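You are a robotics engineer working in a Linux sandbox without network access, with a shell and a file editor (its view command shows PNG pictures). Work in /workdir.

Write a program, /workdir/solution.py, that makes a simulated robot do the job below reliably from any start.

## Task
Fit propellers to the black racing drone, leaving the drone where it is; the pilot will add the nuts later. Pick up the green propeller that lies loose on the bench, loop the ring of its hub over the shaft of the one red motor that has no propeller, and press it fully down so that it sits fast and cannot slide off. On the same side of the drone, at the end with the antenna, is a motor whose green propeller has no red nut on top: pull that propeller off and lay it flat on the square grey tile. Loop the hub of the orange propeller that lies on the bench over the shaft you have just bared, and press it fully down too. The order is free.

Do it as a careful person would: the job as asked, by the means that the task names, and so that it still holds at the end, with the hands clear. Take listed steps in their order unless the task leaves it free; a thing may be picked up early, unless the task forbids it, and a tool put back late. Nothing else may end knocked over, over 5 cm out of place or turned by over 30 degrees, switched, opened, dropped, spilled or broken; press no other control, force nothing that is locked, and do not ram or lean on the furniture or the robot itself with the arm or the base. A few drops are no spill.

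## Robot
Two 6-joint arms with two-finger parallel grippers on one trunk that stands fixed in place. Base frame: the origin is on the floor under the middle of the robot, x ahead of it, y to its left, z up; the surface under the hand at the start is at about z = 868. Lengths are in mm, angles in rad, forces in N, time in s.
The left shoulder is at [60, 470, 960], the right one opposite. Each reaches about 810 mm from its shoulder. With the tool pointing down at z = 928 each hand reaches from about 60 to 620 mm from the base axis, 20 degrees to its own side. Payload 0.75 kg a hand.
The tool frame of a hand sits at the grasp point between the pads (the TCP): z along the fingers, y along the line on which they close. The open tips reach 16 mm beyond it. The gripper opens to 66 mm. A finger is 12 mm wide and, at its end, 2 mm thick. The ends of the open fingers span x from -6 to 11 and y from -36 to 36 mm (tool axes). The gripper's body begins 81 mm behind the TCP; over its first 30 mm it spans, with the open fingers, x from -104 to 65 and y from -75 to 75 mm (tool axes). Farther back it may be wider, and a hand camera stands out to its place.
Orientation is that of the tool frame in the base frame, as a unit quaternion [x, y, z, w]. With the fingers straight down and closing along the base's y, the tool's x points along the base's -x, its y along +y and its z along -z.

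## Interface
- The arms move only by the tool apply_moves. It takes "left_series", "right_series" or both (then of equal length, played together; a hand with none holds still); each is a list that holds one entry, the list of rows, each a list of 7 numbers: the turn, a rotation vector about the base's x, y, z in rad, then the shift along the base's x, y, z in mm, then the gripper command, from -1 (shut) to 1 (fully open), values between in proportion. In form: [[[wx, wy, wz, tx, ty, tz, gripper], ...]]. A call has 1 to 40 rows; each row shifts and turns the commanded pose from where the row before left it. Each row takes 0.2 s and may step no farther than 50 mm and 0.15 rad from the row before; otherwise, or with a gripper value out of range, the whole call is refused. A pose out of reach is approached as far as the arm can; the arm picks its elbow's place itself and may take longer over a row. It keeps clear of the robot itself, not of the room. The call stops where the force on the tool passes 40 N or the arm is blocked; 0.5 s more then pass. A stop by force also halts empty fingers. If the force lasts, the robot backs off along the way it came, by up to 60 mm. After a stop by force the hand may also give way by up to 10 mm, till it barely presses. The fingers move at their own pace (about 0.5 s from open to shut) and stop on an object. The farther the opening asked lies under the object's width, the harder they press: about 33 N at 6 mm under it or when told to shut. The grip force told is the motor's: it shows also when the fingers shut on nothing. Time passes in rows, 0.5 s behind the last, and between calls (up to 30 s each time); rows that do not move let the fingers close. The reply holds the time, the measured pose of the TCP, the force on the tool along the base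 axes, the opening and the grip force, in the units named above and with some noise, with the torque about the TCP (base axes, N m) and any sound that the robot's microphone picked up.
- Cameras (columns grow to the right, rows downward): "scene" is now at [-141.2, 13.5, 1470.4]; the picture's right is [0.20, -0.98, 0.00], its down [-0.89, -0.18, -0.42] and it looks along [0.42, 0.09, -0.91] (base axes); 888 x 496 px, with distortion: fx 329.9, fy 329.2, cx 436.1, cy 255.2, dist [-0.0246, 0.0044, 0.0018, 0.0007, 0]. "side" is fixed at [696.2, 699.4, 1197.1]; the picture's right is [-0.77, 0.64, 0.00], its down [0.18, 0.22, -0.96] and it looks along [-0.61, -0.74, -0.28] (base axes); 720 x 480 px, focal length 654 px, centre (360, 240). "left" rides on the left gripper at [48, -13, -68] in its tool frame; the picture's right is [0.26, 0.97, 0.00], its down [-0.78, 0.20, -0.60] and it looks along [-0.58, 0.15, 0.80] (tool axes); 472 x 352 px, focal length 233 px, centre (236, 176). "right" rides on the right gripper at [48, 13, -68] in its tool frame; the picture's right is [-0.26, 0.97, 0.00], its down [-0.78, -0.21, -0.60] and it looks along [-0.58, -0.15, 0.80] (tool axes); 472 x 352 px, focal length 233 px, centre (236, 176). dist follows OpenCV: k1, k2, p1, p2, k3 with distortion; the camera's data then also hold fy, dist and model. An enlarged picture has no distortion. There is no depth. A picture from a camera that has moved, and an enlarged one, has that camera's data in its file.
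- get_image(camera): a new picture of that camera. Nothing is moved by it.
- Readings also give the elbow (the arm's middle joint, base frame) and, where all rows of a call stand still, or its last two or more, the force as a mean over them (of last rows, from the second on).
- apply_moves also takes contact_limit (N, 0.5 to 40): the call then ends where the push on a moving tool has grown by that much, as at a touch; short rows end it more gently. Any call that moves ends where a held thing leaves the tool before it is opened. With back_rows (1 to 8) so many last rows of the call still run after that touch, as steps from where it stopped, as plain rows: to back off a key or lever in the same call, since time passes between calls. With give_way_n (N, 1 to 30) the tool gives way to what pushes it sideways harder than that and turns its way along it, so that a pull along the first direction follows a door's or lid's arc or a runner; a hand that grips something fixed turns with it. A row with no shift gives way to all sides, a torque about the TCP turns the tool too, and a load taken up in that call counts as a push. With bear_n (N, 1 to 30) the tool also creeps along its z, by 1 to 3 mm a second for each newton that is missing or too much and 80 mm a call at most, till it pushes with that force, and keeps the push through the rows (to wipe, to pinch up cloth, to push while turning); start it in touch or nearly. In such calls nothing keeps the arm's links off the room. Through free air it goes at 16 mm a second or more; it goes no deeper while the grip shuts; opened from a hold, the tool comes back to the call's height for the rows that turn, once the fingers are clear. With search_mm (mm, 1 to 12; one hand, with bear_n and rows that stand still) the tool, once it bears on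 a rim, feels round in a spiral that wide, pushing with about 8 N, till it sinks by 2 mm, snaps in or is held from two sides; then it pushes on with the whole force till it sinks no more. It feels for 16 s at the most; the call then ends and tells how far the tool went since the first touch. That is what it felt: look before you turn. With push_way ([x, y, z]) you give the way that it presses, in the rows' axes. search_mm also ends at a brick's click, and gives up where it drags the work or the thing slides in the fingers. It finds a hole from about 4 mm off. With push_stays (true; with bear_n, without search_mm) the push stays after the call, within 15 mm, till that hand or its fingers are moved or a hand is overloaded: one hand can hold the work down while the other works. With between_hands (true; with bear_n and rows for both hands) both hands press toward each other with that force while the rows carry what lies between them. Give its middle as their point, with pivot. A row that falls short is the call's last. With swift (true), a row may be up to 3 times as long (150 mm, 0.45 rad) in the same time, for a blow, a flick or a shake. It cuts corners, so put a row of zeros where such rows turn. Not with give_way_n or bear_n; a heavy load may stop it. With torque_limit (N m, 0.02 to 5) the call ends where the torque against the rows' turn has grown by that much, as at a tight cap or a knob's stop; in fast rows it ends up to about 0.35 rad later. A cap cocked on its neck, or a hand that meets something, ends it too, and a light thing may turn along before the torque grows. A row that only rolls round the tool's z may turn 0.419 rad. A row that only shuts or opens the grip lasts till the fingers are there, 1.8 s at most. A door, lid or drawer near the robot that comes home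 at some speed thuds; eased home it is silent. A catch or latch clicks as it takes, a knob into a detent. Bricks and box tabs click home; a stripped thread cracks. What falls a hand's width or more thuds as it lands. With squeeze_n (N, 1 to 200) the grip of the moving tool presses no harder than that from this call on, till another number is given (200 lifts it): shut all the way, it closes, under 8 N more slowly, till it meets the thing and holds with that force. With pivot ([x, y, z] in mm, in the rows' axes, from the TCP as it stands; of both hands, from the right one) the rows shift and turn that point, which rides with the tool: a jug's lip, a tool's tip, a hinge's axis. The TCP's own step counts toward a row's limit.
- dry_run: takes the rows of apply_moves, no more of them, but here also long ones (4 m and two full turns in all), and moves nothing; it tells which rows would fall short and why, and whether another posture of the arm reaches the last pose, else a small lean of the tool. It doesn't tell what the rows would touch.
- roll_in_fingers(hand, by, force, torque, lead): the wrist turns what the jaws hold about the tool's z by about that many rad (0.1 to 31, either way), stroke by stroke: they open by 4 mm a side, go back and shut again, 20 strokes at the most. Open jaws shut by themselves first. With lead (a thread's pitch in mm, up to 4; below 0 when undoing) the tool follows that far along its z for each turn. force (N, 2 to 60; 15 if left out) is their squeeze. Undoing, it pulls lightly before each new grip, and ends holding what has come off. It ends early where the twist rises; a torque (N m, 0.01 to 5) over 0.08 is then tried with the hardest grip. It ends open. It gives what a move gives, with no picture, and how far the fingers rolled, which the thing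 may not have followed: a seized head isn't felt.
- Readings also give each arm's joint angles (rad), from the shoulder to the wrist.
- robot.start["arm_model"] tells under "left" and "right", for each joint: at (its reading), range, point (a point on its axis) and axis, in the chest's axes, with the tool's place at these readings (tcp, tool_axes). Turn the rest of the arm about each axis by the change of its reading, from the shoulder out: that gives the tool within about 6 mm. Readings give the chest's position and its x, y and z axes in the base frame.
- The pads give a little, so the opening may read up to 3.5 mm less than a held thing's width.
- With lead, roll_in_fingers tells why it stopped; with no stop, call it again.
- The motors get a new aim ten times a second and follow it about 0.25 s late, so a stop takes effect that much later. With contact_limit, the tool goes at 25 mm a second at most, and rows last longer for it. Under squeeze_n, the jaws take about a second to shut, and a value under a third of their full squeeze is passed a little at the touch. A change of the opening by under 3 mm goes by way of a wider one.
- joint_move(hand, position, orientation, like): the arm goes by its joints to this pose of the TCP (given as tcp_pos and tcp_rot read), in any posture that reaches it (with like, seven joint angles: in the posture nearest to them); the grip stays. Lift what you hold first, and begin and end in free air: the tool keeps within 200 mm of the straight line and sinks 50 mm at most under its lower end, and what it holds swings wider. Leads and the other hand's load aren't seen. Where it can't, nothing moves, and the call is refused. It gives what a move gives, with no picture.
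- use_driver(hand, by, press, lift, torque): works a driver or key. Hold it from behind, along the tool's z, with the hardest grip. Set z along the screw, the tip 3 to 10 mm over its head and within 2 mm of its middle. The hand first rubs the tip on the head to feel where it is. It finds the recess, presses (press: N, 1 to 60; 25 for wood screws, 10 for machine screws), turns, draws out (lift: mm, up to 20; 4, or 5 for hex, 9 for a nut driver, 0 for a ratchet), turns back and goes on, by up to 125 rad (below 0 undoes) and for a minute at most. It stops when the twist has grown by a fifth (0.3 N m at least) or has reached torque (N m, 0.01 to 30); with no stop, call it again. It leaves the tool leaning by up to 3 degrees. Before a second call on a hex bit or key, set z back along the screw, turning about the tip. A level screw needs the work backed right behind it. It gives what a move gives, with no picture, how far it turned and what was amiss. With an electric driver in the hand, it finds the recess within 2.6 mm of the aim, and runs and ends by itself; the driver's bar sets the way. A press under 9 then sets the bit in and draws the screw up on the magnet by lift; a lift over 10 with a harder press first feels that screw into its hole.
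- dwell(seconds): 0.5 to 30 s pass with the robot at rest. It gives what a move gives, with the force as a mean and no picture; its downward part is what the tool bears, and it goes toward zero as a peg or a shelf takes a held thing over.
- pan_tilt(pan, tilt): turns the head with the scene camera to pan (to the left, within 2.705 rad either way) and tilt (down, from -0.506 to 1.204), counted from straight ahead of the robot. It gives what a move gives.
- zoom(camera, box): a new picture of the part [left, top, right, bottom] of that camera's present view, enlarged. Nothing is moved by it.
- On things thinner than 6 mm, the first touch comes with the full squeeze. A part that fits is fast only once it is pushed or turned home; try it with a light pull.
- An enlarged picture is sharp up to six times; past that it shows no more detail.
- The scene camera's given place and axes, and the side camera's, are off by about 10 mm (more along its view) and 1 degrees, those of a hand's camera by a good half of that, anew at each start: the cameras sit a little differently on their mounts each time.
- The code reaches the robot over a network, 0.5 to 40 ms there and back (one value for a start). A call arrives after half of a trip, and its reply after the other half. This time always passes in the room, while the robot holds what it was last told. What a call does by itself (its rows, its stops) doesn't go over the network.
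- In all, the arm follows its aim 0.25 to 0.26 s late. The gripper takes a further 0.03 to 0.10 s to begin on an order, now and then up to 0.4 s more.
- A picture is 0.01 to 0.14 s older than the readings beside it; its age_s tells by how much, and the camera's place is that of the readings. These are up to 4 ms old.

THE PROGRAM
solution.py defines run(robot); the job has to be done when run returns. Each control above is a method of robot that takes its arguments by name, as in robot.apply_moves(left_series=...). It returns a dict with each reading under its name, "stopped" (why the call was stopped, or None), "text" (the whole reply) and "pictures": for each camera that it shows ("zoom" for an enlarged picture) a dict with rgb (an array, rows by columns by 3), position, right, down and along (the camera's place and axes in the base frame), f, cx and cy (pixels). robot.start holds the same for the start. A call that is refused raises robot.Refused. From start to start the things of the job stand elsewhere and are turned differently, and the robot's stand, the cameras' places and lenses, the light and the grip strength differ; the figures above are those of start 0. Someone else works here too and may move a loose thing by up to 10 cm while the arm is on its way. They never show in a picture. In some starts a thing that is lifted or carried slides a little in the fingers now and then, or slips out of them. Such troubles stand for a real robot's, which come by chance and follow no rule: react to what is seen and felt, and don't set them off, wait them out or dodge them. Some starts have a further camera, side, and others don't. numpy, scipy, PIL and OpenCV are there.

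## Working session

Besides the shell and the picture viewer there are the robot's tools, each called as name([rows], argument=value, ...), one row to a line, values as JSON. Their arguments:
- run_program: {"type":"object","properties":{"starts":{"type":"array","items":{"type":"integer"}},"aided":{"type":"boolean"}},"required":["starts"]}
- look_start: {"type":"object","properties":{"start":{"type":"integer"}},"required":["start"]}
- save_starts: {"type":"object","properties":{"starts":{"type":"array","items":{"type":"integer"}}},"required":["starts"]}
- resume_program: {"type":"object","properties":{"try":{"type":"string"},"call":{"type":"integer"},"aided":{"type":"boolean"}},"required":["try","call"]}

Start 0 reads:
time_s: 0.0
left_tcp_pos: [274.6, 93.8, 1057.1]
left_tcp_rot: [0.001, 1.0, 0.004, -0.003]
left_wrist_force: [0.1, 0.4, -0.1]
left_wrist_torque: [0.03, 0.03, 0.01]
left_width: 66.1
left_finger_force: 0.1
left_joint angles: [1.052, 0.265, 0.0, 1.229, 0.0, 1.658, 1.049]
left_elbow: [128.0, 352.0, 1234.1]
right_tcp_pos: [315.3, -161.1, 1109.4]
right_tcp_rot: [-0.001, 1.0, -0.003, -0.004]
right_wrist_force: [0.3, -0.4, -0.1]
right_wrist_torque: [-0.01, 0.04, 0.0]
right_width: 66.1
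right_finger_force: 0.1
right_joint angles: [0.88, 0.171, 0.0, 1.187, 0.002, 1.794, 0.878]
right_elbow: [129.9, -386.2, 1246.1]
chest position: [-0.0, 0.1, 960.0]
chest axes: [[1.0, 0.0, 0.0], [0.0, 1.0, 0.0], [0.0, 0.0, 1.0]]
head pan, tilt: [0.202, 1.133]
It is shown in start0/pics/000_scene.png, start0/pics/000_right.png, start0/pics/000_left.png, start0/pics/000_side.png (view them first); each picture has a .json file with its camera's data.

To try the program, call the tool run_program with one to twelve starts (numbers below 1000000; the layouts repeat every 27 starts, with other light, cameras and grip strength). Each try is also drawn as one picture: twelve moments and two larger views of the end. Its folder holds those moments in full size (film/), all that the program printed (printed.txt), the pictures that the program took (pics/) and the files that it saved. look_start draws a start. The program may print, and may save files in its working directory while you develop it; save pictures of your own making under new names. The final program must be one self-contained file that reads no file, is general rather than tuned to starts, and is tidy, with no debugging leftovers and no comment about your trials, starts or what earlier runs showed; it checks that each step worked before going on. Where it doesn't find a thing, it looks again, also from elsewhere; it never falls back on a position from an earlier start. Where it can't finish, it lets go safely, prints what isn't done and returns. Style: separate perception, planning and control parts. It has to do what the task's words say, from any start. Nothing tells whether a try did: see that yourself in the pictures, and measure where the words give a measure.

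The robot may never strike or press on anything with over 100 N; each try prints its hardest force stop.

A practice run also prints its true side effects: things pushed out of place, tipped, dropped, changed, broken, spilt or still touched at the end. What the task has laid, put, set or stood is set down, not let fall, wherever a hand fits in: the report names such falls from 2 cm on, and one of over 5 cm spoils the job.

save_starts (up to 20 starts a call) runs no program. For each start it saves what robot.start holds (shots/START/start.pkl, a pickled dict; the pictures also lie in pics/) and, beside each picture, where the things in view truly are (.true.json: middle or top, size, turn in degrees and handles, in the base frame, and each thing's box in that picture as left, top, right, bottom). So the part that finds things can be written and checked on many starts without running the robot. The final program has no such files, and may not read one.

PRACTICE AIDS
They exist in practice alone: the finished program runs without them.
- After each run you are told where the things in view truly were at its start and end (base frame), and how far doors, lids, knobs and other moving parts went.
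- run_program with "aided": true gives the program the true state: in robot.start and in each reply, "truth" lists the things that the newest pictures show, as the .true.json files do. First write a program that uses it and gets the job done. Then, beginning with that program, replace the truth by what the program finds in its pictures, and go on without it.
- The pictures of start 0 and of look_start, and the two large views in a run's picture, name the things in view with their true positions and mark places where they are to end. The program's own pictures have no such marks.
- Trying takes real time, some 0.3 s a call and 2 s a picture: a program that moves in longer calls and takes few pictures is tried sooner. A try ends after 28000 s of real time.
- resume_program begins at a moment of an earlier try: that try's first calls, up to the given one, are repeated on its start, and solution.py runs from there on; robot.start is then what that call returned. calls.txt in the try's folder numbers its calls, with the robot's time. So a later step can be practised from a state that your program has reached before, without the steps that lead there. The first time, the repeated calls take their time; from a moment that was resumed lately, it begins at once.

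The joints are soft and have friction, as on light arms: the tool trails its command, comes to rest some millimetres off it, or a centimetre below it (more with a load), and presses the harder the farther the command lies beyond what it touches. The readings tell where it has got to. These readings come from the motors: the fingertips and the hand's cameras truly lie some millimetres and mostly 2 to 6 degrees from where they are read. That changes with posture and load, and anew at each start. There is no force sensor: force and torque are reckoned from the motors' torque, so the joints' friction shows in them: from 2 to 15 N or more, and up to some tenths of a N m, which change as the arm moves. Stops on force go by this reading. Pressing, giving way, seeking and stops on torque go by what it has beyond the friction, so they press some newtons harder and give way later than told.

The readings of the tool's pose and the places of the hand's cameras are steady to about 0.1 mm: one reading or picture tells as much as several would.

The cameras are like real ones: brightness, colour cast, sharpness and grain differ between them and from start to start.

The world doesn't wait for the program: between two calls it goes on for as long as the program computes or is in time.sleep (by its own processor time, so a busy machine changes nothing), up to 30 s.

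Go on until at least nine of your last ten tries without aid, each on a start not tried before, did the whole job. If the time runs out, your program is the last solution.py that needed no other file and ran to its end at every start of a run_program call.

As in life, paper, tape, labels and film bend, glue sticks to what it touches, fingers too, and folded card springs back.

```bash
cd /workdir; ls -laR . | head -50; cat start0/pics/*.json; nproc; python3 -c "import cv2, scipy, numpy; print(cv2.__version__, scipy.__version__, numpy.__version__)"; pip list 2>/dev/null
```

```text
.:
total 16
drwxr-xr-x  4 agent agent 4096 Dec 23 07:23 .
drwxr-xr-x 22 root  root  4096 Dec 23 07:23 ..
drwxr-xr-x  2 agent agent 4096 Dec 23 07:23 pics
drwxr-xr-x  3 agent agent 4096 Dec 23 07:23 start0

./pics:
total 8
drwxr-xr-x 2 agent agent 4096 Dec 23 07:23 .
drwxr-xr-x 4 agent agent 4096 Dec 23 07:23 ..

./start0:
total 12
drwxr-xr-x 3 agent agent 4096 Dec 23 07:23 .
drwxr-xr-x 4 agent agent 4096 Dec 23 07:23 ..
drwxr-xr-x 2 agent agent 4096 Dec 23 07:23 pics

./start0/pics:
total 1692
drwxr-xr-x 2 agent agent   4096 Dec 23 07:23 .
drwxr-xr-x 3 agent agent   4096 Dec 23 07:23 ..
-rw-r--r-- 1 agent agent    192 Jan  1  1970 000_left.json
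-rw-r--r-- 1 agent agent 267416 Jan  1  1970 000_left.png
-rw-r--r-- 1 agent agent    199 Jan  1  1970 000_right.json
-rw-r--r-- 1 agent agent 279001 Jan  1  1970 000_right.png
-rw-r--r-- 1 agent agent    274 Jan  1  1970 000_scene.json
-rw-r--r-- 1 agent agent 643562 Jan  1  1970 000_scene.png
-rw-r--r-- 1 agent agent    195 Jan  1  1970 000_side.json
-rw-r--r-- 1 agent agent 505698 Jan  1  1970 000_side.png
{"position": [227.3, 80.4, 1124.7], "right": [-0.2551, 0.9669, 0.0108], "down": [0.7794, 0.199, 0.5941], "along": [0.5722, 0.16, -0.8043], "f": 232.9, "cx": 236.0, "cy": 176.0, "age_s": 0.031}{"position": [267.9, -147.8, 1177.7], "right": [0.2528, 0.9675, -0.0086], "down": [0.7809, -0.1988, 0.5922], "along": [0.5712, -0.1563, -0.8058], "f": 232.9, "cx": 236.0, "cy": 176.0, "age_s": 0.021}{"position": [-141.2, 13.5, 1470.4], "right": [0.2008, -0.9796, 0.0], "down": [-0.8873, -0.1819, -0.4238], "along": [0.4152, 0.0851, -0.9057], "f": 329.9, "cx": 436.1, "cy": 255.2, "fy": 329.2, "dist": [-0.0246, 0.0044, 0.0018, 0.0007, 0], "model": "radial", "age_s": 0.033}{"position": [696.2, 699.4, 1197.1], "right": [-0.768, 0.6404, 0.0], "down": [0.1798, 0.2157, -0.9598], "along": [-0.6147, -0.7371, -0.2808], "f": 654.5, "cx": 360.0, "cy": 240.0, "age_s": 0.089}2
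4.12.0 1.16.1 2.3.5
```

View /workdir/start0/pics/000_scene.png

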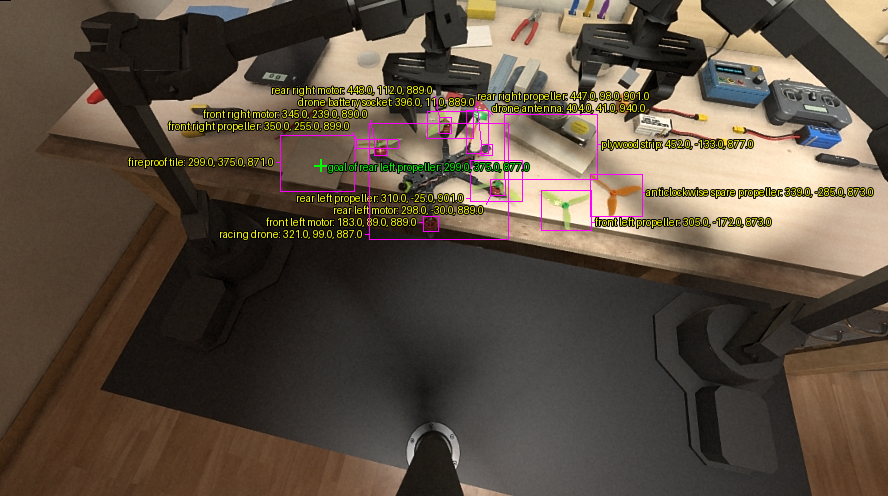

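View /workdir/start0/pics/000_right.png

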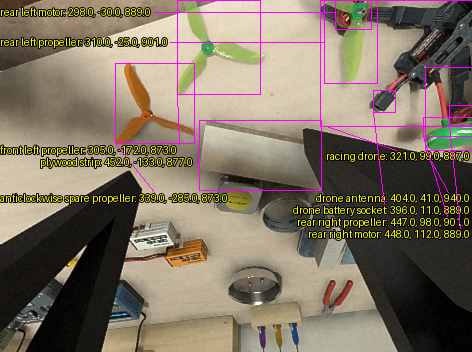

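View /workdir/start0/pics/000_left.png

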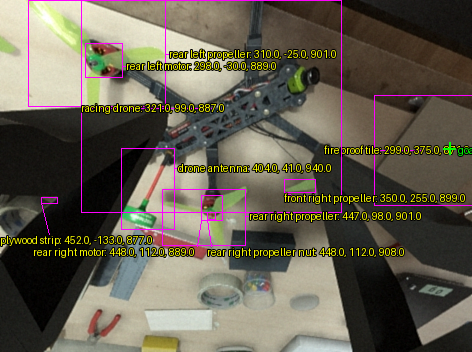

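View /workdir/start0/pics/000_side.png

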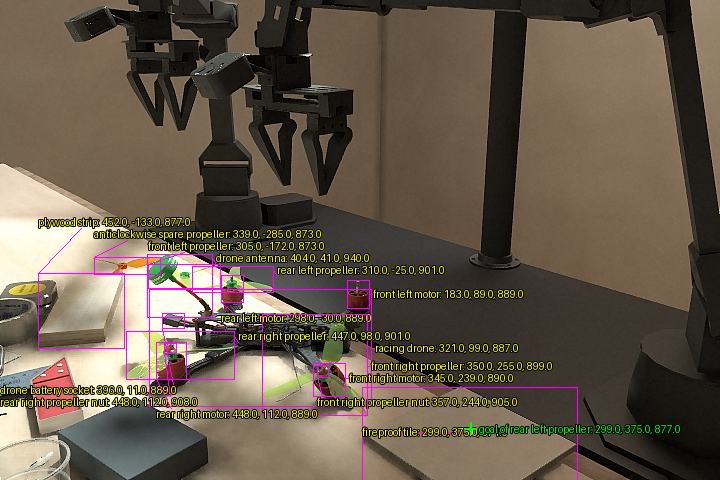

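save_starts(starts=[0,1,2,3,4,5,6,7,8,9,10,11,12,13,14,15,16,17,18,19])

```text
shots/0: start.pkl, pics/000_scene.true.json, pics/000_right.true.json, pics/000_left.true.json, pics/000_side.true.json
shots/1: start.pkl, pics/000_scene.true.json, pics/000_right.true.json, pics/000_left.true.json, pics/000_side.true.json
shots/2: start.pkl, pics/000_scene.true.json, pics/000_right.true.json, pics/000_left.true.json, pics/000_side.true.json
shots/3: start.pkl, pics/000_scene.true.json, pics/000_right.true.json, pics/000_left.true.json, pics/000_side.true.json
shots/4: start.pkl, pics/000_scene.true.json, pics/000_right.true.json, pics/000_left.true.json, pics/000_side.true.json
shots/5: start.pkl, pics/000_scene.true.json, pics/000_right.true.json, pics/000_left.true.json, pics/000_side.true.json
shots/6: start.pkl, pics/000_scene.true.json, pics/000_right.true.json, pics/000_left.true.json, pics/000_side.true.json
shots/7: start.pkl, pics/000_scene.true.json, pics/000_right.true.json, pics/000_left.true.json, pics/000_side.true.json
shots/8: start.pkl, pics/000_scene.true.json, pics/000_right.true.json, pics/000_left.true.json, pics/000_side.true.json
shots/9: start.pkl, pics/000_scene.true.json, pics/000_right.true.json, pics/000_left.true.json, pics/000_side.true.json
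shots/10: start.pkl, pics/000_scene.true.json, pics/000_right.true.json, pics/000_left.true.json, pics/000_side.true.json
shots/11: start.pkl, pics/000_scene.true.json, pics/000_right.true.json, pics/000_left.true.json, pics/000_side.true.json
shots/12: start.pkl, pics/000_scene.true.json, pics/000_right.true.json, pics/000_left.true.json, pics/000_side.true.json
shots/13: start.pkl, pics/000_scene.true.json, pics/000_right.true.json, pics/000_left.true.json, pics/000_side.true.json
shots/14: start.pkl, pics/000_scene.true.json, pics/000_right.true.json, pics/000_left.true.json, pics/000_side.true.json
shots/15: start.pkl, pics/000_scene.true.json, pics/000_right.true.json, pics/000_left.true.json, pics/000_side.true.json
shots/16: start.pkl, pics/000_scene.true.json, pics/000_right.true.json, pics/000_left.true.json, pics/000_side.true.json
shots/17: start.pkl, pics/000_scene.true.json, pics/000_right.true.json, pics/000_left.true.json, pics/000_side.true.json
shots/18: start.pkl, pics/000_scene.true.json, pics/000_right.true.json, pics/000_left.true.json, pics/000_side.true.json
shots/19: start.pkl, pics/000_scene.true.json, pics/000_right.true.json, pics/000_left.true.json, pics/000_side.true.json
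```

save_starts(starts=[20,21,22,23,24,25,26,27,28,29,30,31,32,33,34,35,36,37,38,39])

```text
shots/20: start.pkl, pics/000_scene.true.json, pics/000_right.true.json, pics/000_left.true.json, pics/000_side.true.json
shots/21: start.pkl, pics/000_scene.true.json, pics/000_right.true.json, pics/000_left.true.json, pics/000_side.true.json
shots/22: start.pkl, pics/000_scene.true.json, pics/000_right.true.json, pics/000_left.true.json, pics/000_side.true.json
shots/23: start.pkl, pics/000_scene.true.json, pics/000_right.true.json, pics/000_left.true.json, pics/000_side.true.json
shots/24: start.pkl, pics/000_scene.true.json, pics/000_right.true.json, pics/000_left.true.json, pics/000_side.true.json
shots/25: start.pkl, pics/000_scene.true.json, pics/000_right.true.json, pics/000_left.true.json, pics/000_side.true.json
shots/26: start.pkl, pics/000_scene.true.json, pics/000_right.true.json, pics/000_left.true.json, pics/000_side.true.json
shots/27: start.pkl, pics/000_scene.true.json, pics/000_right.true.json, pics/000_left.true.json, pics/000_side.true.json
shots/28: start.pkl, pics/000_scene.true.json, pics/000_right.true.json, pics/000_left.true.json, pics/000_side.true.json
shots/29: start.pkl, pics/000_scene.true.json, pics/000_right.true.json, pics/000_left.true.json, pics/000_side.true.json
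shots/30: start.pkl, pics/000_scene.true.json, pics/000_right.true.json, pics/000_left.true.json, pics/000_side.true.json
shots/31: start.pkl, pics/000_scene.true.json, pics/000_right.true.json, pics/000_left.true.json, pics/000_side.true.json
shots/32: start.pkl, pics/000_scene.true.json, pics/000_right.true.json, pics/000_left.true.json, pics/000_side.true.json
shots/33: start.pkl, pics/000_scene.true.json, pics/000_right.true.json, pics/000_left.true.json, pics/000_side.true.json
shots/34: start.pkl, pics/000_scene.true.json, pics/000_right.true.json, pics/000_left.true.json, pics/000_side.true.json
shots/35: start.pkl, pics/000_scene.true.json, pics/000_right.true.json, pics/000_left.true.json, pics/000_side.true.json
shots/36: start.pkl, pics/000_scene.true.json, pics/000_right.true.json, pics/000_left.true.json, pics/000_side.true.json
shots/37: start.pkl, pics/000_scene.true.json, pics/000_right.true.json, pics/000_left.true.json, pics/000_side.true.json
shots/38: start.pkl, pics/000_scene.true.json, pics/000_right.true.json, pics/000_left.true.json, pics/000_side.true.json
shots/39: start.pkl, pics/000_scene.true.json, pics/000_right.true.json, pics/000_left.true.json, pics/000_side.true.json
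```

```bash
cd /workdir; ls shots/0 shots/0/pics; cat shots/0/pics/000_scene.true.json; echo; cat shots/0/pics/000_left.true.json; python3 -c "
import pickle
d=pickle.load(open('shots/0/start.pkl','rb'))
for k,v in d.items():
    if k=='pictures':
        for c,p in v.items(): print(c,{a:(b if a!='rgb' else b.shape) for a,b in p.items()})
    else: print(k,':',v)
"
```

```text
shots/0:
pics
start.pkl

shots/0/pics:
000_left.json
000_left.png
000_left.true.json
000_right.json
000_right.png
000_right.true.json
000_scene.json
000_scene.png
000_scene.true.json
000_side.json
000_side.png
000_side.true.json
{"time_s": 0.0, "things": [{"name": "front left motor", "centre": [183.0, 89.0, 889.0], "moves": "turns", "axis": [0.0, 0.0, 1.0], "pivot": [183.0, 89.0, 876.0], "now": -0.0, "shut_open": [0.0, 360.0], "box": [423, 216, 438, 231]}, {"name": "rear left propeller", "centre": [310.0, -25.0, 901.0], "size": [111.0, 105.0, 9.0], "yaw": -90.0, "tilt": 0, "foot_top_z": [897.0, 906.0], "box": [470, 160, 522, 201]}, {"name": "fireproof tile", "centre": [299.0, 375.0, 871.0], "size": [130.0, 130.0, 7.0], "yaw": -90.0, "tilt": 0, "foot_top_z": [868.0, 874.0], "box": [280, 135, 354, 191]}, {"name": "rear left motor", "centre": [298.0, -30.0, 889.0], "moves": "turns", "axis": [0.0, 0.0, 1.0], "pivot": [298.0, -30.0, 876.0], "now": -0.0, "shut_open": [0.0, 360.0], "box": [490, 179, 505, 195]}, {"name": "drone antenna", "centre": [404.0, 41.0, 940.0], "size": [47.0, 63.0, 79.0], "yaw": -135.0, "tilt": 0, "foot_top_z": [901.0, 979.0], "box": [466, 110, 488, 153]}, {"name": "racing drone", "centre": [321.0, 99.0, 887.0], "size": [264.0, 213.0, 39.0], "yaw": -135.0, "tilt": 0, "foot_top_z": [868.0, 907.0], "box": [369, 123, 508, 239]}, {"name": "drone battery socket", "centre": [396.0, 11.0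, 889.0], "moves": "turns", "axis": [-0.74, -0.67, 0.0], "pivot": [390.0, 17.0, 887.0], "now": -0.0, "shut_open": [0.0, 25.0], "box": [481, 144, 492, 155]}, {"name": "front right propeller nut", "centre": [357.0, 244.0, 905.0], "size": [9.0, 8.0, 7.0], "yaw": -85.0, "tilt": 40, "foot_top_z": [899.0, 911.0]}, {"name": "front right propeller", "centre": [350.0, 255.0, 899.0], "size": [102.0, 111.0, 9.0], "yaw": -85.0, "tilt": 40, "foot_top_z": [851.0, 948.0], "box": [356, 139, 398, 148]}, {"name": "rear right propeller nut", "centre": [448.0, 112.0, 908.0], "size": [9.0, 8.0, 7.0], "yaw": -90.0, "tilt": 0, "foot_top_z": [905.0, 911.0]}, {"name": "front right motor", "centre": [345.0, 239.0, 890.0], "moves": "turns", "axis": [0.6, 0.23, 0.77], "pivot": [338.0, 236.0, 881.0], "now": -0.0, "shut_open": [0.0, 360.0], "box": [374, 139, 387, 155]}, {"name": "rear right propeller", "centre": [447.0, 98.0, 901.0], "size": [99.0, 112.0, 9.0], "yaw": -90.0, "tilt": 0, "foot_top_z": [897.0, 906.0], "box": [427, 111, 473, 138]}, {"name": "front left propeller", "centre": [305.0, -172.0, 873.0], "size": [111.0, 105.0, 9.0], "yaw": -30.0, "tilt": 0, "foot_top_z": [868.0, 877.0], "box": [541, 190, 591, 230]}, {"name": "rear right motor", "centre": [448.0, 112.0, 889.0], "moves": "turns", "axis": [0.0, 0.0, 1.0], "pivot": [448.0, 112.0, 876.0], "now": -0.0, "shut_open": [0.0, 360.0], "box": [439, 117, 451, 133]}, {"name": "anticlockwise spare propeller", "centre": [339.0, -285.0, 873.0], "size": [111.0, 105.0, 9.0], "yaw": -90.0, "tilt": 0, "foot_top_z": [868.0, 877.0], "box": [590, 174, 642, 216]}, {"name": "plywood strip", "centre": [452.0, -133.0, 877.0], "size": [200.0, 70.0, 18.0], "yaw": -117.0, "tilt": 0, "foot_top_z": [868.0, 885.0], "box": [504, 114, 597, 179]}]}
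{"time_s": 0.0, "things": [{"name": "front left motor", "centre": [183.0, 89.0, 889.0], "moves": "turns", "axis": [0.0, 0.0, 1.0], "pivot": [183.0, 89.0, 876.0], "now": -0.0, "shut_open": [0.0, 360.0]}, {"name": "rear left propeller", "centre": [310.0, -25.0, 901.0], "size": [111.0, 105.0, 9.0], "yaw": -90.0, "tilt": 0, "foot_top_z": [897.0, 906.0], "box": [28, 0, 165, 106]}, {"name": "fireproof tile", "centre": [299.0, 375.0, 871.0], "size": [130.0, 130.0, 7.0], "yaw": -90.0, "tilt": 0, "foot_top_z": [868.0, 874.0], "box": [374, 95, 472, 205]}, {"name": "rear left motor", "centre": [298.0, -30.0, 889.0], "moves": "turns", "axis": [0.0, 0.0, 1.0], "pivot": [298.0, -30.0, 876.0], "now": -0.0, "shut_open": [0.0, 360.0], "box": [85, 43, 122, 77]}, {"name": "drone antenna", "centre": [404.0, 41.0, 940.0], "size": [47.0, 63.0, 79.0], "yaw": -135.0, "tilt": 0, "foot_top_z": [901.0, 979.0], "box": [121, 148, 174, 229]}, {"name": "racing drone", "centre": [321.0, 99.0, 887.0], "size": [264.0, 213.0, 39.0], "yaw": -135.0, "tilt": 0, "foot_top_z": [868.0, 907.0], "box": [81, 0, 341, 212]}, {"name": "drone battery socket", "centre": [396.0, 11.0, 889.0], "moves": "turns", "axis": [-0.74, -0.67, 0.0], "pivot": [390.0, 17.0, 887.0], "now": -0.0, "shut_open": [0.0, 25.0]}, {"name": "front right propeller nut", "centre": [357.0, 244.0, 905.0], "size": [9.0, 8.0, 7.0], "yaw": -85.0, "tilt": 40, "foot_top_z": [899.0, 911.0]}, {"name": "front right propeller", "centre": [350.0, 255.0, 899.0], "size": [102.0, 111.0, 9.0], "yaw": -85.0, "tilt": 40, "foot_top_z": [851.0, 948.0], "box": [284, 179, 315, 192]}, {"name": "rear right propeller nut", "centre": [448.0, 112.0, 908.0], "size": [9.0, 8.0, 7.0], "yaw": -90.0, "tilt": 0, "foot_top_z": [905.0, 911.0], "box": [207, 212, 215, 219]}, {"name":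 "front right motor", "centre": [345.0, 239.0, 890.0], "moves": "turns", "axis": [0.6, 0.23, 0.77], "pivot": [338.0, 236.0, 881.0], "now": -0.0, "shut_open": [0.0, 360.0]}, {"name": "rear right propeller", "centre": [447.0, 98.0, 901.0], "size": [99.0, 112.0, 9.0], "yaw": -90.0, "tilt": 0, "foot_top_z": [897.0, 906.0], "box": [162, 189, 245, 245]}, {"name": "front left propeller", "centre": [305.0, -172.0, 873.0], "size": [111.0, 105.0, 9.0], "yaw": -30.0, "tilt": 0, "foot_top_z": [868.0, 877.0]}, {"name": "rear right motor", "centre": [448.0, 112.0, 889.0], "moves": "turns", "axis": [0.0, 0.0, 1.0], "pivot": [448.0, 112.0, 876.0], "now": -0.0, "shut_open": [0.0, 360.0], "box": [201, 195, 222, 220]}, {"name": "anticlockwise spare propeller", "centre": [339.0, -285.0, 873.0], "size": [111.0, 105.0, 9.0], "yaw": -90.0, "tilt": 0, "foot_top_z": [868.0, 877.0]}, {"name": "plywood strip", "centre": [452.0, -133.0, 877.0], "size": [200.0, 70.0, 18.0], "yaw": -117.0, "tilt": 0, "foot_top_z": [868.0, 885.0], "box": [41, 197, 57, 203]}]}stopped : None
text : time_s: 0.0
left_tcp_pos: [274.6, 93.8, 1057.1]
left_tcp_rot: [0.001, 1.0, 0.004, -0.003]
left_wrist_force: [0.1, 0.4, -0.1]
left_wrist_torque: [0.03, 0.03, 0.01]
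left_width: 66.1
left_finger_force: 0.1
left_joint angles: [1.052, 0.265, 0.0, 1.229, 0.0, 1.658, 1.049]
left_elbow: [128.0, 352.0, 1234.1]
right_tcp_pos: [315.3, -161.1, 1109.4]
right_tcp_rot: [-0.001, 1.0, -0.003, -0.004]
right_wrist_force: [0.3, -0.4, -0.1]
right_wrist_torque: [-0.01, 0.04, 0.0]
right_width: 66.1
right_finger_force: 0.1
right_joint angles: [0.88, 0.171, 0.0, 1.187, 0.002, 1.794, 0.878]
right_elbow: [129.9, -386.2, 1246.1]
chest position: [-0.0, 0.1, 960.0]
chest axes: [[1.0, 0.0, 0.0], [0.0, 1.0, 0.0], [0.0, 0.0, 1.0]]
head pan, tilt: [0.202, 1.133]
time_s : 0.0
left_tcp_pos : [274.6, 93.8, 1057.1]
left_tcp_rot : [0.001, 1.0, 0.004, -0.003]
left_wrist_force : [0.1, 0.4, -0.1]
left_wrist_torque : [0.03, 0.03, 0.01]
left_width : 66.1
left_finger_force : 0.1
left_joint angles : [1.052, 0.265, 0.0, 1.229, 0.0, 1.658, 1.049]
left_elbow : [128.0, 352.0, 1234.1]
right_tcp_pos : [315.3, -161.1, 1109.4]
right_tcp_rot : [-0.001, 1.0, -0.003, -0.004]
right_wrist_force : [0.3, -0.4, -0.1]
right_wrist_torque : [-0.01, 0.04, 0.0]
right_width : 66.1
right_finger_force : 0.1
right_joint angles : [0.88, 0.171, 0.0, 1.187, 0.002, 1.794, 0.878]
right_elbow : [129.9, -386.2, 1246.1]
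chest position : [-0.0, 0.1, 960.0]
chest axes : [[1.0, 0.0, 0.0], [0.0, 1.0, 0.0], [0.0, 0.0, 1.0]]
head pan, tilt : [0.202, 1.133]
scene {'position': array([-141.2,   13.5, 1470.4]), 'right': array([ 0.2008, -0.9796,  0.    ]), 'down': array([-0.8873, -0.1819, -0.4238]), 'along': array([ 0.4152,  0.0851, -0.9057]), 'f': 329.9, 'cx': 436.1, 'cy': 255.2, 'fy': 329.2, 'dist': array([-0.0246,  0.0044,  0.0018,  0.0007,  0.    ]), 'model': 'radial', 'age_s': 0.033, 'rgb': (496, 888, 3)}
right {'position': array([ 267.9, -147.8, 1177.7]), 'right': array([ 0.2528,  0.9675, -0.0086]), 'down': array([ 0.7809, -0.1988,  0.5922]), 'along': array([ 0.5712, -0.1563, -0.8058]), 'f': 232.9, 'cx': 236.0, 'cy': 176.0, 'age_s': 0.021, 'rgb': (352, 472, 3)}
left {'position': array([ 227.3,   80.4, 1124.7]), 'right': array([-0.2551,  0.9669,  0.0108]), 'down': array([0.7794, 0.199 , 0.5941]), 'along': array([ 0.5722,  0.16  , -0.8043]), 'f': 232.9, 'cx': 236.0, 'cy': 176.0, 'age_s': 0.031, 'rgb': (352, 472, 3)}
side {'position': array([ 696.2,  699.4, 1197.1]), 'right': array([-0.768 ,  0.6404,  0.    ]), 'down': array([ 0.1798,  0.2157, -0.9598]), 'along': array([-0.6147, -0.7371, -0.2808]), 'f': 654.5, 'cx': 360.0, 'cy': 240.0, 'age_s': 0.089, 'rgb': (480, 720, 3)}
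arm_model : {'left': {'at': [1.05191, 0.26564, 0.0, 1.22889, 0.0007, 1.65841, 1.04912], 'range': [[-3.05433, 3.05433], [-1.81514, 1.22173], [0.0, 0.0], [0.03491, 3.10669], [-3.05433, 3.05433], [-1.8326, 2.19911], [-3.05433, 3.05433]], 'point': [[60.0, 470.0, -48.0], [60.0, 470.0, 0.0], [60.0, 470.0, 0.0], [127.5, 351.7, 273.8], [226.4, 178.5, 289.1], [275.9, 91.9, 296.7], [275.2, 92.9, 192.0]], 'axis': [[0.0, 0.0, -1.0], [0.8684, 0.4959, 0.0], [0.0, 0.0, 0.0], [0.8684, 0.4959, 0.0], [-0.4944, 0.8659, -0.0762], [0.8684, 0.4958, -0.0007], [0.0063, -0.0096, 0.9999]], 'slides': [False, False, False, False, False, False, False], 'tcp': [274.7, 93.9, 97.0], 'tool_axes': [[-1.0, 0.0021, 0.0055], [0.0021, 1.0, 0.0096], [-0.0055, 0.0096, -0.9999]]}, 'right': {'at': [0.8793, 0.17052, 0.0, 1.18647, 0.00192, 1.79455, 0.8772], 'range': [[-3.05433, 3.05433], [-1.81514, 1.22173], [0.0, 0.0], [0.03491, 3.10669], [-3.05433, 3.05433], [-1.8326, 2.19911], [-3.05433, 3.05433]], 'point': [[60.0, -470.0, -48.1], [60.0, -470.0, 0.0], [60.0, -470.0, 0.0], [129.9, -385.6, 285.5], [254.6, -235.0, 327.9], [316.9, -159.7, 349.1], [316.1, -160.4, 244.4]], 'axis': [[0.0, 0.0, 1.0], [-0.7702, 0.6378, 0.0], [0.0, 0.0, 0.0], [-0.7702, 0.6378, 0.0], [0.6233, 0.7527, 0.212], [-0.7705, 0.6374, 0.0019], [-0.008, -0.0066, -0.9999]], 'slides': [False, False, False, False, False, False, False], 'tcp': [315.4, -161.1, 149.4], 'tool_axes': [[-1.0, -0.0016, 0.0072], [-0.0017, 1.0, -0.0066], [-0.0072, -0.0066, -1.0]]}}
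```

```bash
cd /workdir; cat > lay.py <<'E'
import json,pickle
for s in range(40):
    d=pickle.load(open(f'shots/{s}/start.pkl','rb'))
    t={x['name']:x for x in json.load(open(f'shots/{s}/pics/000_scene.true.json'))['things']}
    print('==',s,list(d['pictures'].keys()),d['left_tcp_pos'],d['right_tcp_pos'],d['head pan, tilt'],d['pictures']['scene']['position'])
    print('   ','; '.join(f"{k.replace('propeller','P').replace('front','F').replace('rear','R').replace('left','L').replace('right','Rt')} {[int(a) for a in v['centre']]}"+(f" y{v['yaw']:.0f}" if 'yaw' in v and ('drone' in k) else '') for k,v in sorted(t.items()) if 'nut' not in k and 'socket' not in k))
E
python3 lay.py
```

```text
== 0 ['scene', 'right', 'left', 'side'] [274.6, 93.8, 1057.1] [315.3, -161.1, 1109.4] [0.202, 1.133] [-141.2   13.5 1470.4]
    anticlockwise spare P [339, -285, 873]; drone antenna [404, 41, 940] y-135; fireproof tile [299, 375, 871]; F L motor [183, 89, 889]; F L P [305, -172, 873]; F Rt motor [345, 239, 890]; F Rt P [350, 255, 899]; plywood strip [452, -133, 877]; racing drone [321, 99, 887] y-135; R L motor [298, -30, 889]; R L P [310, -25, 901]; R Rt motor [448, 112, 889]; R Rt P [447, 98, 901]
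== 1 ['scene', 'right', 'left', 'side'] [295.9, 195.3, 1099.1] [276.0, -89.5, 1104.1] [0.138, 1.065] [-134.8    9.9 1475.3]
    anticlockwise spare P [389, -235, 873]; drone antenna [454, 91, 940] y-135; fireproof tile [349, 425, 871]; F L motor [233, 139, 889]; F L P [355, -122, 873]; F Rt motor [395, 289, 890]; F Rt P [400, 305, 899]; plywood strip [502, -83, 877]; racing drone [371, 149, 887] y-135; R L motor [348, 20, 889]; R L P [360, 25, 901]; R Rt motor [498, 162, 889]; R Rt P [497, 148, 901]
== 2 ['scene', 'right', 'left', 'side'] [325.9, 139.0, 1056.5] [274.4, -93.6, 1088.0] [-0.026, 0.796] [-115.6   -2.3 1497.4]
    anticlockwise spare P [439, -285, 873]; drone antenna [504, 40, 940] y-135; fireproof tile [399, 375, 871]; F L motor [283, 89, 889]; F L P [405, -172, 873]; F Rt motor [445, 239, 890]; F Rt P [450, 255, 899]; racing drone [421, 99, 887] y-135; R L motor [398, -30, 889]; R L P [410, -25, 901]; R Rt motor [548, 112, 889]; R Rt P [547, 97, 901]; tape wad [585, 151, 871]
== 3 ['scene', 'right', 'left', 'side'] [275.4, 91.8, 1057.1] [323.7, -144.1, 1056.9] [-0.087, 1.065] [-134.5   -6.3 1475.2]
    anticlockwise spare P [389, -285, 873]; drone antenna [454, 41, 940] y-135; fireproof tile [349, 375, 871]; F L motor [233, 89, 889]; F L P [355, -172, 873]; F Rt motor [395, 239, 890]; F Rt P [400, 255, 899]; plywood strip [502, -133, 877]; racing drone [371, 99, 887] y-135; R L motor [348, -30, 889]; R L P [360, -25, 901]; R Rt motor [498, 112, 889]; R Rt P [497, 98, 901]
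== 4 ['scene', 'right', 'left', 'side'] [330.6, 127.2, 1056.6] [266.6, -114.4, 1111.3] [0.18, 0.817] [-118.3   16.1 1495.5]
    drone antenna [404, 40, 940] y-135; fireproof tile [299, 375, 871]; F L motor [183, 89, 889]; F L P [305, -172, 873]; F Rt motor [345, 239, 890]; F Rt P [350, 255, 899]; racing drone [321, 99, 887] y-135; R L motor [298, -30, 889]; R L P [310, -25, 901]; R Rt motor [448, 112, 889]; R Rt P [447, 97, 901]; sanding sponge [529, 215, 881]; tape wad [485, 151, 871]
== 5 ['scene', 'right', 'left', 'side'] [349.1, 230.7, 1057.1] [277.9, -83.0, 1056.5] [0.349, 0.73] [-117.7   32.5 1503.6]
    anticlockwise spare P [389, -235, 873]; drone antenna [454, 90, 940] y-135; fireproof tile [349, 425, 871]; F L motor [233, 139, 889]; F L P [355, -122, 873]; F Rt motor [395, 289, 890]; F Rt P [400, 305, 899]; racing drone [371, 149, 887] y-135; R L motor [348, 20, 889]; R L P [360, 25, 901]; R Rt motor [498, 162, 889]; R Rt P [497, 147, 901]; tape wad [535, 201, 871]
== 6 ['scene', 'right', 'left', 'side'] [309.5, 173.0, 1057.0] [315.5, -161.3, 1095.9] [-0.023, 0.901] [-122.2   -1.9 1488.1]
    anticlockwise spare P [439, -285, 873]; drone antenna [504, 41, 940] y-135; fireproof tile [399, 375, 871]; F L motor [283, 89, 889]; F L P [405, -172, 873]; F Rt motor [445, 239, 890]; F Rt P [450, 255, 899]; plywood strip [552, -133, 877]; racing drone [421, 99, 887] y-135; R L motor [398, -30, 889]; R L P [410, -25, 901]; R Rt motor [548, 112, 889]; R Rt P [547, 98, 901]
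== 7 ['scene', 'right', 'left', 'side'] [269.2, 108.9, 1081.0] [272.6, -98.1, 1056.4] [0.208, 0.937] [-126.4   16.9 1485.1]
    anticlockwise spare P [389, -285, 873]; drone antenna [454, 41, 940] y-135; fireproof tile [349, 375, 871]; F L motor [233, 89, 889]; F L P [355, -172, 873]; F Rt motor [395, 239, 890]; F Rt P [400, 255, 899]; plywood strip [502, -133, 877]; racing drone [371, 99, 887] y-135; R L motor [348, -30, 889]; R L P [360, -25, 901]; R Rt motor [498, 112, 889]; R Rt P [497, 98, 901]
== 8 ['scene', 'right', 'left', 'side'] [314.7, 163.1, 1108.2] [274.4, -94.8, 1056.3] [0.038, 0.965] [-126.6    3.2 1482.9]
    anticlockwise spare P [339, -285, 873]; drone antenna [404, 40, 940] y-135; fireproof tile [299, 375, 871]; F L motor [183, 89, 889]; F L P [305, -172, 873]; F Rt motor [345, 239, 890]; F Rt P [350, 255, 899]; plywood strip [452, -134, 877]; racing drone [321, 99, 887] y-135; R L motor [298, -30, 889]; R L P [310, -25, 901]; R Rt motor [448, 112, 889]; R Rt P [447, 97, 901]
== 9 ['scene', 'right', 'left', 'side'] [310.7, 170.9, 1105.0] [286.4, -46.7, 1056.4] [0.173, 0.714] [-112.6   16.5 1505.1]
    anticlockwise spare P [389, -235, 873]; drone antenna [454, 91, 940] y-135; fireproof tile [349, 425, 871]; F L motor [233, 139, 889]; F L P [355, -122, 873]; F Rt motor [395, 289, 890]; F Rt P [400, 305, 899]; plywood strip [502, -83, 877]; racing drone [371, 149, 887] y-135; R L motor [348, 20, 889]; R L P [360, 25, 901]; R Rt motor [498, 162, 889]; R Rt P [497, 148, 901]
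== 10 ['scene', 'right', 'left', 'side'] [272.2, 102.1, 1087.0] [331.1, -125.8, 1056.9] [0.059, 0.806] [-116.3    5.4 1496.5]
    anticlockwise spare P [439, -285, 873]; drone antenna [504, 40, 940] y-135; fireproof tile [399, 375, 871]; F L motor [283, 89, 889]; F L P [405, -172, 873]; F Rt motor [445, 239, 890]; F Rt P [450, 255, 899]; plywood strip [552, -134, 877]; racing drone [421, 99, 887] y-135; R L motor [398, -30, 889]; R L P [410, -25, 901]; R Rt P [547, 97, 901]; tape measure [604, -196, 881]
== 11 ['scene', 'right', 'left', 'side'] [262.0, 124.7, 1093.9] [330.5, -126.8, 1056.8] [0.239, 1.061] [-136.    17.3 1475.4]
    anticlockwise spare P [389, -285, 873]; drone antenna [454, 41, 940] y-135; fireproof tile [349, 375, 871]; F L motor [233, 89, 889]; F L P [355, -172, 873]; F Rt motor [395, 239, 890]; F Rt P [400, 255, 899]; plywood strip [502, -133, 877]; racing drone [371, 99, 887] y-135; R L motor [348, -30, 889]; R L P [360, -25, 901]; R Rt P [497, 98, 901]; tape measure [554, -196, 881]
== 12 ['scene', 'right', 'left', 'side'] [328.9, 131.4, 1056.2] [327.2, -135.2, 1056.0] [0.187, 1.157] [-143.    12.1 1468.8]
    anticlockwise spare P [339, -285, 873]; drone antenna [404, 41, 940] y-135; fireproof tile [299, 375, 871]; F L motor [183, 89, 889]; F L P [305, -172, 873]; F Rt motor [345, 239, 890]; F Rt P [350, 255, 899]; plywood strip [452, -133, 877]; racing drone [321, 99, 887] y-135; R L motor [298, -30, 889]; R L P [310, -25, 901]; R Rt motor [448, 112, 889]; R Rt P [447, 98, 901]
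== 13 ['scene', 'right', 'left', 'side'] [327.9, 259.7, 1107.6] [274.4, -93.4, 1098.5] [0.073, 0.796] [-115.8    6.7 1497.5]
    anticlockwise spare P [389, -235, 873]; drone antenna [454, 90, 940] y-135; fireproof tile [349, 425, 871]; F L motor [233, 139, 889]; F L P [355, -122, 873]; F Rt motor [395, 289, 890]; F Rt P [400, 305, 899]; plywood strip [502, -84, 877]; racing drone [371, 149, 887] y-135; R L motor [348, 20, 889]; R L P [360, 25, 901]; R Rt motor [498, 162, 889]; R Rt P [497, 147, 901]
== 14 ['scene', 'right', 'left', 'side'] [320.6, 151.7, 1057.6] [277.7, -84.1, 1056.8] [-0.037, 0.796] [-115.7   -3.3 1497.3]
    anticlockwise spare P [439, -285, 873]; drone antenna [504, 40, 940] y-135; fireproof tile [399, 375, 871]; F L motor [283, 89, 889]; F L P [405, -172, 873]; F Rt motor [445, 239, 890]; F Rt P [450, 255, 899]; racing drone [421, 99, 887] y-135; R L motor [398, -30, 889]; R L P [410, -25, 901]; R Rt motor [548, 112, 889]; R Rt P [547, 97, 901]; tape wad [585, 151, 871]
== 15 ['scene', 'right', 'left', 'side'] [275.2, 90.9, 1056.9] [277.2, -84.5, 1056.2] [0.127, 1.075] [-135.7    9.1 1474.4]
    anticlockwise spare P [389, -285, 873]; drone antenna [454, 40, 940] y-135; fireproof tile [349, 375, 871]; F L motor [233, 89, 889]; F L P [355, -172, 873]; F Rt motor [395, 239, 890]; F Rt P [400, 255, 899]; plywood strip [502, -134, 877]; racing drone [371, 99, 887] y-135; R L motor [348, -30, 889]; R L P [360, -25, 901]; R Rt motor [498, 112, 889]; R Rt P [497, 97, 901]
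== 16 ['scene', 'right', 'left', 'side'] [275.2, 92.6, 1056.6] [275.6, -88.8, 1056.9] [0.087, 1.084] [-136.     6.1 1473.8]
    anticlockwise spare P [339, -285, 873]; drone antenna [404, 41, 940] y-135; fireproof tile [299, 375, 871]; F L motor [183, 89, 889]; F L P [305, -172, 873]; F Rt motor [345, 239, 890]; F Rt P [350, 255, 899]; plywood strip [452, -133, 877]; racing drone [321, 99, 887] y-135; R L motor [298, -30, 889]; R L P [310, -25, 901]; R Rt motor [448, 112, 889]; R Rt P [447, 98, 901]
== 17 ['scene', 'right', 'left', 'side'] [292.7, 200.2, 1117.4] [282.3, -68.4, 1083.0] [0.349, 0.894] [-126.7   29.2 1488.8]
    anticlockwise spare P [389, -235, 873]; drone antenna [454, 91, 940] y-135; fireproof tile [349, 425, 871]; F L motor [233, 139, 889]; F L P [355, -122, 873]; F Rt motor [395, 289, 890]; F Rt P [400, 305, 899]; plywood strip [502, -83, 877]; racing drone [371, 149, 887] y-135; R L motor [348, 20, 889]; R L P [360, 25, 901]; R Rt motor [498, 162, 889]; R Rt P [497, 148, 901]
== 18 ['scene', 'right', 'left', 'side'] [275.4, 92.3, 1056.0] [326.4, -137.4, 1056.8] [-0.161, 0.988] [-129.2  -12.5 1481.1]
    anticlockwise spare P [439, -285, 873]; drone antenna [504, 41, 940] y-135; fireproof tile [399, 375, 871]; F L motor [283, 89, 889]; F L P [405, -172, 873]; F Rt motor [445, 239, 890]; F Rt P [450, 255, 899]; plywood strip [552, -133, 877]; racing drone [421, 99, 887] y-135; R L motor [398, -30, 889]; R L P [410, -25, 901]; R Rt motor [548, 112, 889]; R Rt P [547, 98, 901]
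== 19 ['scene', 'right', 'left', 'side'] [260.7, 127.7, 1107.3] [265.7, -116.4, 1083.2] [0.227, 0.935] [-126.6   18.5 1485.3]
    anticlockwise spare P [389, -285, 873]; drone antenna [454, 41, 940] y-135; fireproof tile [349, 375, 871]; F L motor [233, 89, 889]; F L P [355, -172, 873]; F Rt motor [395, 239, 890]; F Rt P [400, 255, 899]; plywood strip [502, -133, 877]; racing drone [371, 99, 887] y-135; R L motor [348, -30, 889]; R L P [360, -25, 901]; R Rt motor [498, 112, 889]; R Rt P [497, 98, 901]
== 20 ['scene', 'right', 'left', 'side'] [325.9, 139.3, 1056.0] [264.9, -118.6, 1108.1] [0.209, 1.14] [-141.8   13.8 1470. ]
    drone antenna [404, 41, 940] y-135; fireproof tile [299, 375, 871]; F L motor [183, 89, 889]; F L P [305, -172, 873]; F Rt motor [345, 239, 890]; F Rt P [350, 255, 899]; racing drone [321, 99, 887] y-135; R L motor [298, -30, 889]; R L P [310, -25, 901]; R Rt motor [448, 112, 889]; R Rt P [447, 98, 901]; sanding sponge [528, 216, 881]; tape wad [485, 152, 871]
== 21 ['scene', 'right', 'left', 'side'] [346.9, 234.6, 1057.4] [285.1, -53.3, 1056.6] [0.072, 1.114] [-138.4    4.9 1471.7]
    anticlockwise spare P [389, -235, 873]; drone antenna [454, 91, 940] y-135; fireproof tile [349, 425, 871]; F L motor [233, 139, 889]; F L P [355, -122, 873]; F Rt motor [395, 289, 890]; F Rt P [400, 305, 899]; racing drone [371, 149, 887] y-135; R L motor [348, 20, 889]; R L P [360, 25, 901]; R Rt motor [498, 162, 889]; R Rt P [497, 148, 901]; tape wad [535, 202, 871]
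== 22 ['scene', 'right', 'left', 'side'] [274.6, 93.6, 1080.5] [270.4, -105.0, 1095.4] [0.101, 0.867] [-120.4    8.8 1490.9]
    anticlockwise spare P [439, -285, 873]; drone antenna [504, 41, 940] y-135; fireproof tile [399, 375, 871]; F L motor [283, 89, 889]; F L P [405, -172, 873]; F Rt motor [445, 239, 890]; F Rt P [450, 255, 899]; plywood strip [552, -133, 877]; racing drone [421, 99, 887] y-135; R L motor [398, -30, 889]; R L P [410, -25, 901]; R Rt motor [548, 112, 889]; R Rt P [547, 98, 901]
== 23 ['scene', 'right', 'left', 'side'] [273.6, 96.9, 1056.5] [262.4, -123.7, 1094.3] [0.227, 0.752] [-115.5   21.1 1501.5]
    anticlockwise spare P [389, -285, 873]; drone antenna [454, 41, 940] y-135; fireproof tile [349, 375, 871]; F L motor [233, 89, 889]; F L P [355, -172, 873]; F Rt motor [395, 239, 890]; F Rt P [400, 255, 899]; racing drone [371, 99, 887] y-135; R L motor [348, -30, 889]; R L P [360, -25, 901]; R Rt motor [498, 112, 889]; R Rt P [497, 98, 901]; tape wad [535, 152, 871]
== 24 ['scene', 'right', 'left', 'side'] [336.4, 249.5, 1109.0] [282.2, -66.7, 1095.0] [0.141, 1.056] [-134.2   10.4 1475.8]
    anticlockwise spare P [389, -235, 873]; drone antenna [454, 91, 940] y-135; fireproof tile [349, 425, 871]; F L motor [233, 139, 889]; F L P [355, -122, 873]; F Rt motor [395, 289, 890]; F Rt P [400, 305, 899]; plywood strip [502, -83, 877]; racing drone [371, 149, 887] y-135; R L motor [348, 20, 889]; R L P [360, 25, 901]; R Rt motor [498, 162, 889]; R Rt P [497, 148, 901]
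== 25 ['scene', 'right', 'left', 'side'] [271.6, 102.4, 1102.5] [313.6, -165.3, 1057.6] [0.08, 0.778] [-115.     7.5 1499. ]
    anticlockwise spare P [439, -285, 873]; drone antenna [504, 40, 940] y-135; fireproof tile [399, 375, 871]; F L motor [283, 89, 889]; F L P [405, -172, 873]; F Rt motor [445, 239, 890]; F Rt P [450, 255, 899]; plywood strip [552, -134, 877]; racing drone [421, 99, 887] y-135; R L motor [398, -30, 889]; R L P [410, -25, 901]; R Rt motor [548, 112, 889]; R Rt P [547, 97, 901]
== 26 ['scene', 'right', 'left', 'side'] [324.3, 142.4, 1057.0] [272.6, -99.2, 1115.3] [0.262, 1.042] [-134.9   19.3 1476.9]
    drone antenna [454, 40, 940] y-135; fireproof tile [349, 375, 871]; F L motor [233, 89, 889]; F L P [355, -172, 873]; F Rt motor [395, 239, 890]; F Rt P [400, 255, 899]; racing drone [371, 99, 887] y-135; R L motor [348, -30, 889]; R L P [360, -25, 901]; R Rt motor [498, 112, 889]; R Rt P [497, 97, 901]; sanding sponge [579, 215, 881]; tape wad [535, 151, 871]
== 27 ['scene', 'right', 'left', 'side'] [264.6, 119.1, 1095.3] [264.6, -119.2, 1092.9] [0.138, 1.14] [-140.9    9.2 1470. ]
    anticlockwise spare P [339, -285, 873]; drone antenna [404, 41, 940] y-135; fireproof tile [299, 375, 871]; F L motor [183, 89, 889]; F L P [305, -172, 873]; F Rt motor [345, 239, 890]; F Rt P [350, 255, 899]; plywood strip [452, -133, 877]; racing drone [321, 99, 887] y-135; R L motor [298, -30, 889]; R L P [310, -25, 901]; R Rt motor [448, 112, 889]; R Rt P [447, 98, 901]
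== 28 ['scene', 'right', 'left', 'side'] [374.7, 258.2, 1057.8] [287.4, -41.5, 1078.2] [0.194, 0.967] [-128.3   15.5 1482.7]
    drone antenna [454, 90, 940] y-135; fireproof tile [349, 425, 871]; F L motor [233, 139, 889]; F L P [355, -122, 873]; F Rt motor [395, 289, 890]; F Rt P [400, 305, 899]; plywood strip [502, -84, 877]; racing drone [371, 149, 887] y-135; R L motor [348, 20, 889]; R L P [360, 25, 901]; R Rt motor [498, 162, 889]; R Rt P [497, 147, 901]; sanding sponge [579, 265, 881]; tape wad [535, 201, 871]
== 29 ['scene', 'right', 'left', 'side'] [312.1, 167.9, 1099.7] [326.3, -138.5, 1057.0] [-0.075, 0.932] [-124.5   -6.2 1485.5]
    anticlockwise spare P [439, -285, 873]; drone antenna [504, 41, 940] y-135; fireproof tile [399, 375, 871]; F L motor [283, 89, 889]; F L P [405, -172, 873]; F Rt motor [445, 239, 890]; F Rt P [450, 255, 899]; plywood strip [552, -133, 877]; racing drone [421, 99, 887] y-135; R L motor [398, -30, 889]; R L P [410, -25, 901]; R Rt motor [548, 112, 889]; R Rt P [547, 98, 901]
== 30 ['scene', 'right', 'left', 'side'] [275.3, 92.2, 1092.4] [276.1, -88.7, 1056.1] [0.387, 0.836] [-124.6   33.7 1493.8]
    anticlockwise spare P [389, -285, 873]; drone antenna [454, 41, 940] y-135; fireproof tile [349, 375, 871]; F L motor [233, 89, 889]; F L P [355, -172, 873]; F Rt motor [395, 239, 890]; F Rt P [400, 255, 899]; plywood strip [502, -133, 877]; racing drone [371, 99, 887] y-135; R L motor [348, -30, 889]; R L P [360, -25, 901]; R Rt motor [498, 112, 889]; R Rt P [497, 98, 901]
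== 31 ['scene', 'right', 'left', 'side'] [272.8, 98.1, 1056.9] [267.2, -113.5, 1089.3] [0.182, 1.005] [-130.9   14.  1479.7]
    anticlockwise spare P [339, -285, 873]; drone antenna [404, 40, 940] y-135; fireproof tile [299, 375, 871]; F L motor [183, 89, 889]; F L P [305, -172, 873]; F Rt motor [345, 239, 890]; F Rt P [350, 255, 899]; plywood strip [452, -134, 877]; racing drone [321, 99, 887] y-135; R L motor [298, -30, 889]; R L P [310, -25, 901]; R Rt motor [448, 112, 889]; R Rt P [447, 97, 901]
== 32 ['scene', 'right', 'left', 'side'] [296.2, 195.2, 1102.5] [283.7, -57.5, 1080.0] [0.283, 1.019] [-133.7   21.4 1478.6]
    anticlockwise spare P [389, -235, 873]; drone antenna [454, 91, 940] y-135; fireproof tile [349, 425, 871]; F L motor [233, 139, 889]; F L P [355, -122, 873]; F Rt motor [395, 289, 890]; F Rt P [400, 305, 899]; plywood strip [502, -83, 877]; racing drone [371, 149, 887] y-135; R L motor [348, 20, 889]; R L P [360, 25, 901]; R Rt motor [498, 162, 889]; R Rt P [497, 148, 901]
== 33 ['scene', 'right', 'left', 'side'] [263.0, 123.4, 1091.6] [267.4, -112.0, 1096.7] [0.37, 0.869] [-126.    31.4 1490.8]
    anticlockwise spare P [439, -285, 873]; drone antenna [504, 41, 940] y-135; fireproof tile [399, 375, 871]; F L motor [283, 89, 889]; F L P [405, -172, 873]; F Rt motor [445, 239, 890]; F Rt P [450, 255, 899]; plywood strip [552, -133, 877]; racing drone [421, 99, 887] y-135; R L motor [398, -30, 889]; R L P [410, -25, 901]; R Rt motor [548, 112, 889]; R Rt P [547, 98, 901]
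== 34 ['scene', 'right', 'left', 'side'] [271.3, 103.0, 1089.6] [274.7, -92.1, 1056.0] [0.368, 1.037] [-137.    27.  1477.3]
    anticlockwise spare P [389, -285, 873]; drone antenna [454, 41, 940] y-135; fireproof tile [349, 375, 871]; F L motor [233, 89, 889]; F L P [355, -172, 873]; F Rt motor [395, 239, 890]; F Rt P [400, 255, 899]; plywood strip [502, -133, 877]; racing drone [371, 99, 887] y-135; R L motor [348, -30, 889]; R L P [360, -25, 901]; R Rt motor [498, 112, 889]; R Rt P [497, 98, 901]
== 35 ['scene', 'right', 'left', 'side'] [326.7, 136.9, 1057.3] [278.2, -82.4, 1056.5] [0.087, 0.819] [-117.3    8.  1495.3]
    drone antenna [404, 40, 940] y-135; fireproof tile [299, 375, 871]; F L motor [183, 89, 889]; F L P [305, -172, 873]; F Rt motor [345, 239, 890]; F Rt P [350, 255, 899]; plywood strip [452, -134, 877]; racing drone [321, 99, 887] y-135; R L motor [298, -30, 889]; R L P [310, -25, 901]; R Rt motor [448, 112, 889]; R Rt P [447, 97, 901]; tape wad [485, 151, 871]
== 36 ['scene', 'right', 'left', 'side'] [348.8, 231.6, 1057.4] [274.5, -94.1, 1056.7] [0.194, 1.073] [-136.3   14.  1474.5]
    anticlockwise spare P [389, -235, 873]; drone antenna [454, 90, 940] y-135; fireproof tile [349, 425, 871]; F L motor [233, 139, 889]; F L P [355, -122, 873]; F Rt motor [395, 289, 890]; F Rt P [400, 305, 899]; racing drone [371, 149, 887] y-135; R L motor [348, 20, 889]; R L P [360, 25, 901]; R Rt motor [498, 162, 889]; R Rt P [497, 147, 901]; tape wad [535, 201, 871]
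== 37 ['scene', 'right', 'left', 'side'] [318.6, 155.3, 1056.7] [322.7, -145.9, 1057.9] [-0.019, 0.972] [-1.2710e+02 -1.4000e+00  1.4824e+03]
    anticlockwise spare P [439, -285, 873]; drone antenna [504, 41, 940] y-135; fireproof tile [399, 375, 871]; F L motor [283, 89, 889]; F L P [405, -172, 873]; F Rt motor [445, 239, 890]; F Rt P [450, 255, 899]; plywood strip [552, -133, 877]; racing drone [421, 99, 887] y-135; R L motor [398, -30, 889]; R L P [410, -25, 901]; R Rt motor [548, 112, 889]; R Rt P [547, 98, 901]
== 38 ['scene', 'right', 'left', 'side'] [327.3, 135.8, 1056.8] [322.6, -145.9, 1057.3] [0.009, 1.068] [-1.345e+02  7.000e-01  1.475e+03]
    anticlockwise spare P [389, -285, 873]; drone antenna [454, 41, 940] y-135; fireproof tile [349, 375, 871]; F L motor [233, 89, 889]; F L P [355, -172, 873]; F Rt motor [395, 239, 890]; F Rt P [400, 255, 899]; plywood strip [502, -133, 877]; racing drone [371, 99, 887] y-135; R L motor [348, -30, 889]; R L P [360, -25, 901]; R Rt motor [498, 112, 889]; R Rt P [497, 98, 901]
== 39 ['scene', 'right', 'left', 'side'] [325.3, 140.5, 1056.5] [332.1, -122.5, 1056.1] [0.07, 0.99] [-128.6    5.5 1480.9]
    anticlockwise spare P [339, -285, 873]; drone antenna [404, 41, 940] y-135; fireproof tile [299, 375, 871]; F L motor [183, 89, 889]; F L P [305, -172, 873]; F Rt motor [345, 239, 890]; F Rt P [350, 255, 899]; plywood strip [452, -133, 877]; racing drone [321, 99, 887] y-135; R L motor [298, -30, 889]; R L P [310, -25, 901]; R Rt motor [448, 112, 889]; R Rt P [447, 98, 901]
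```

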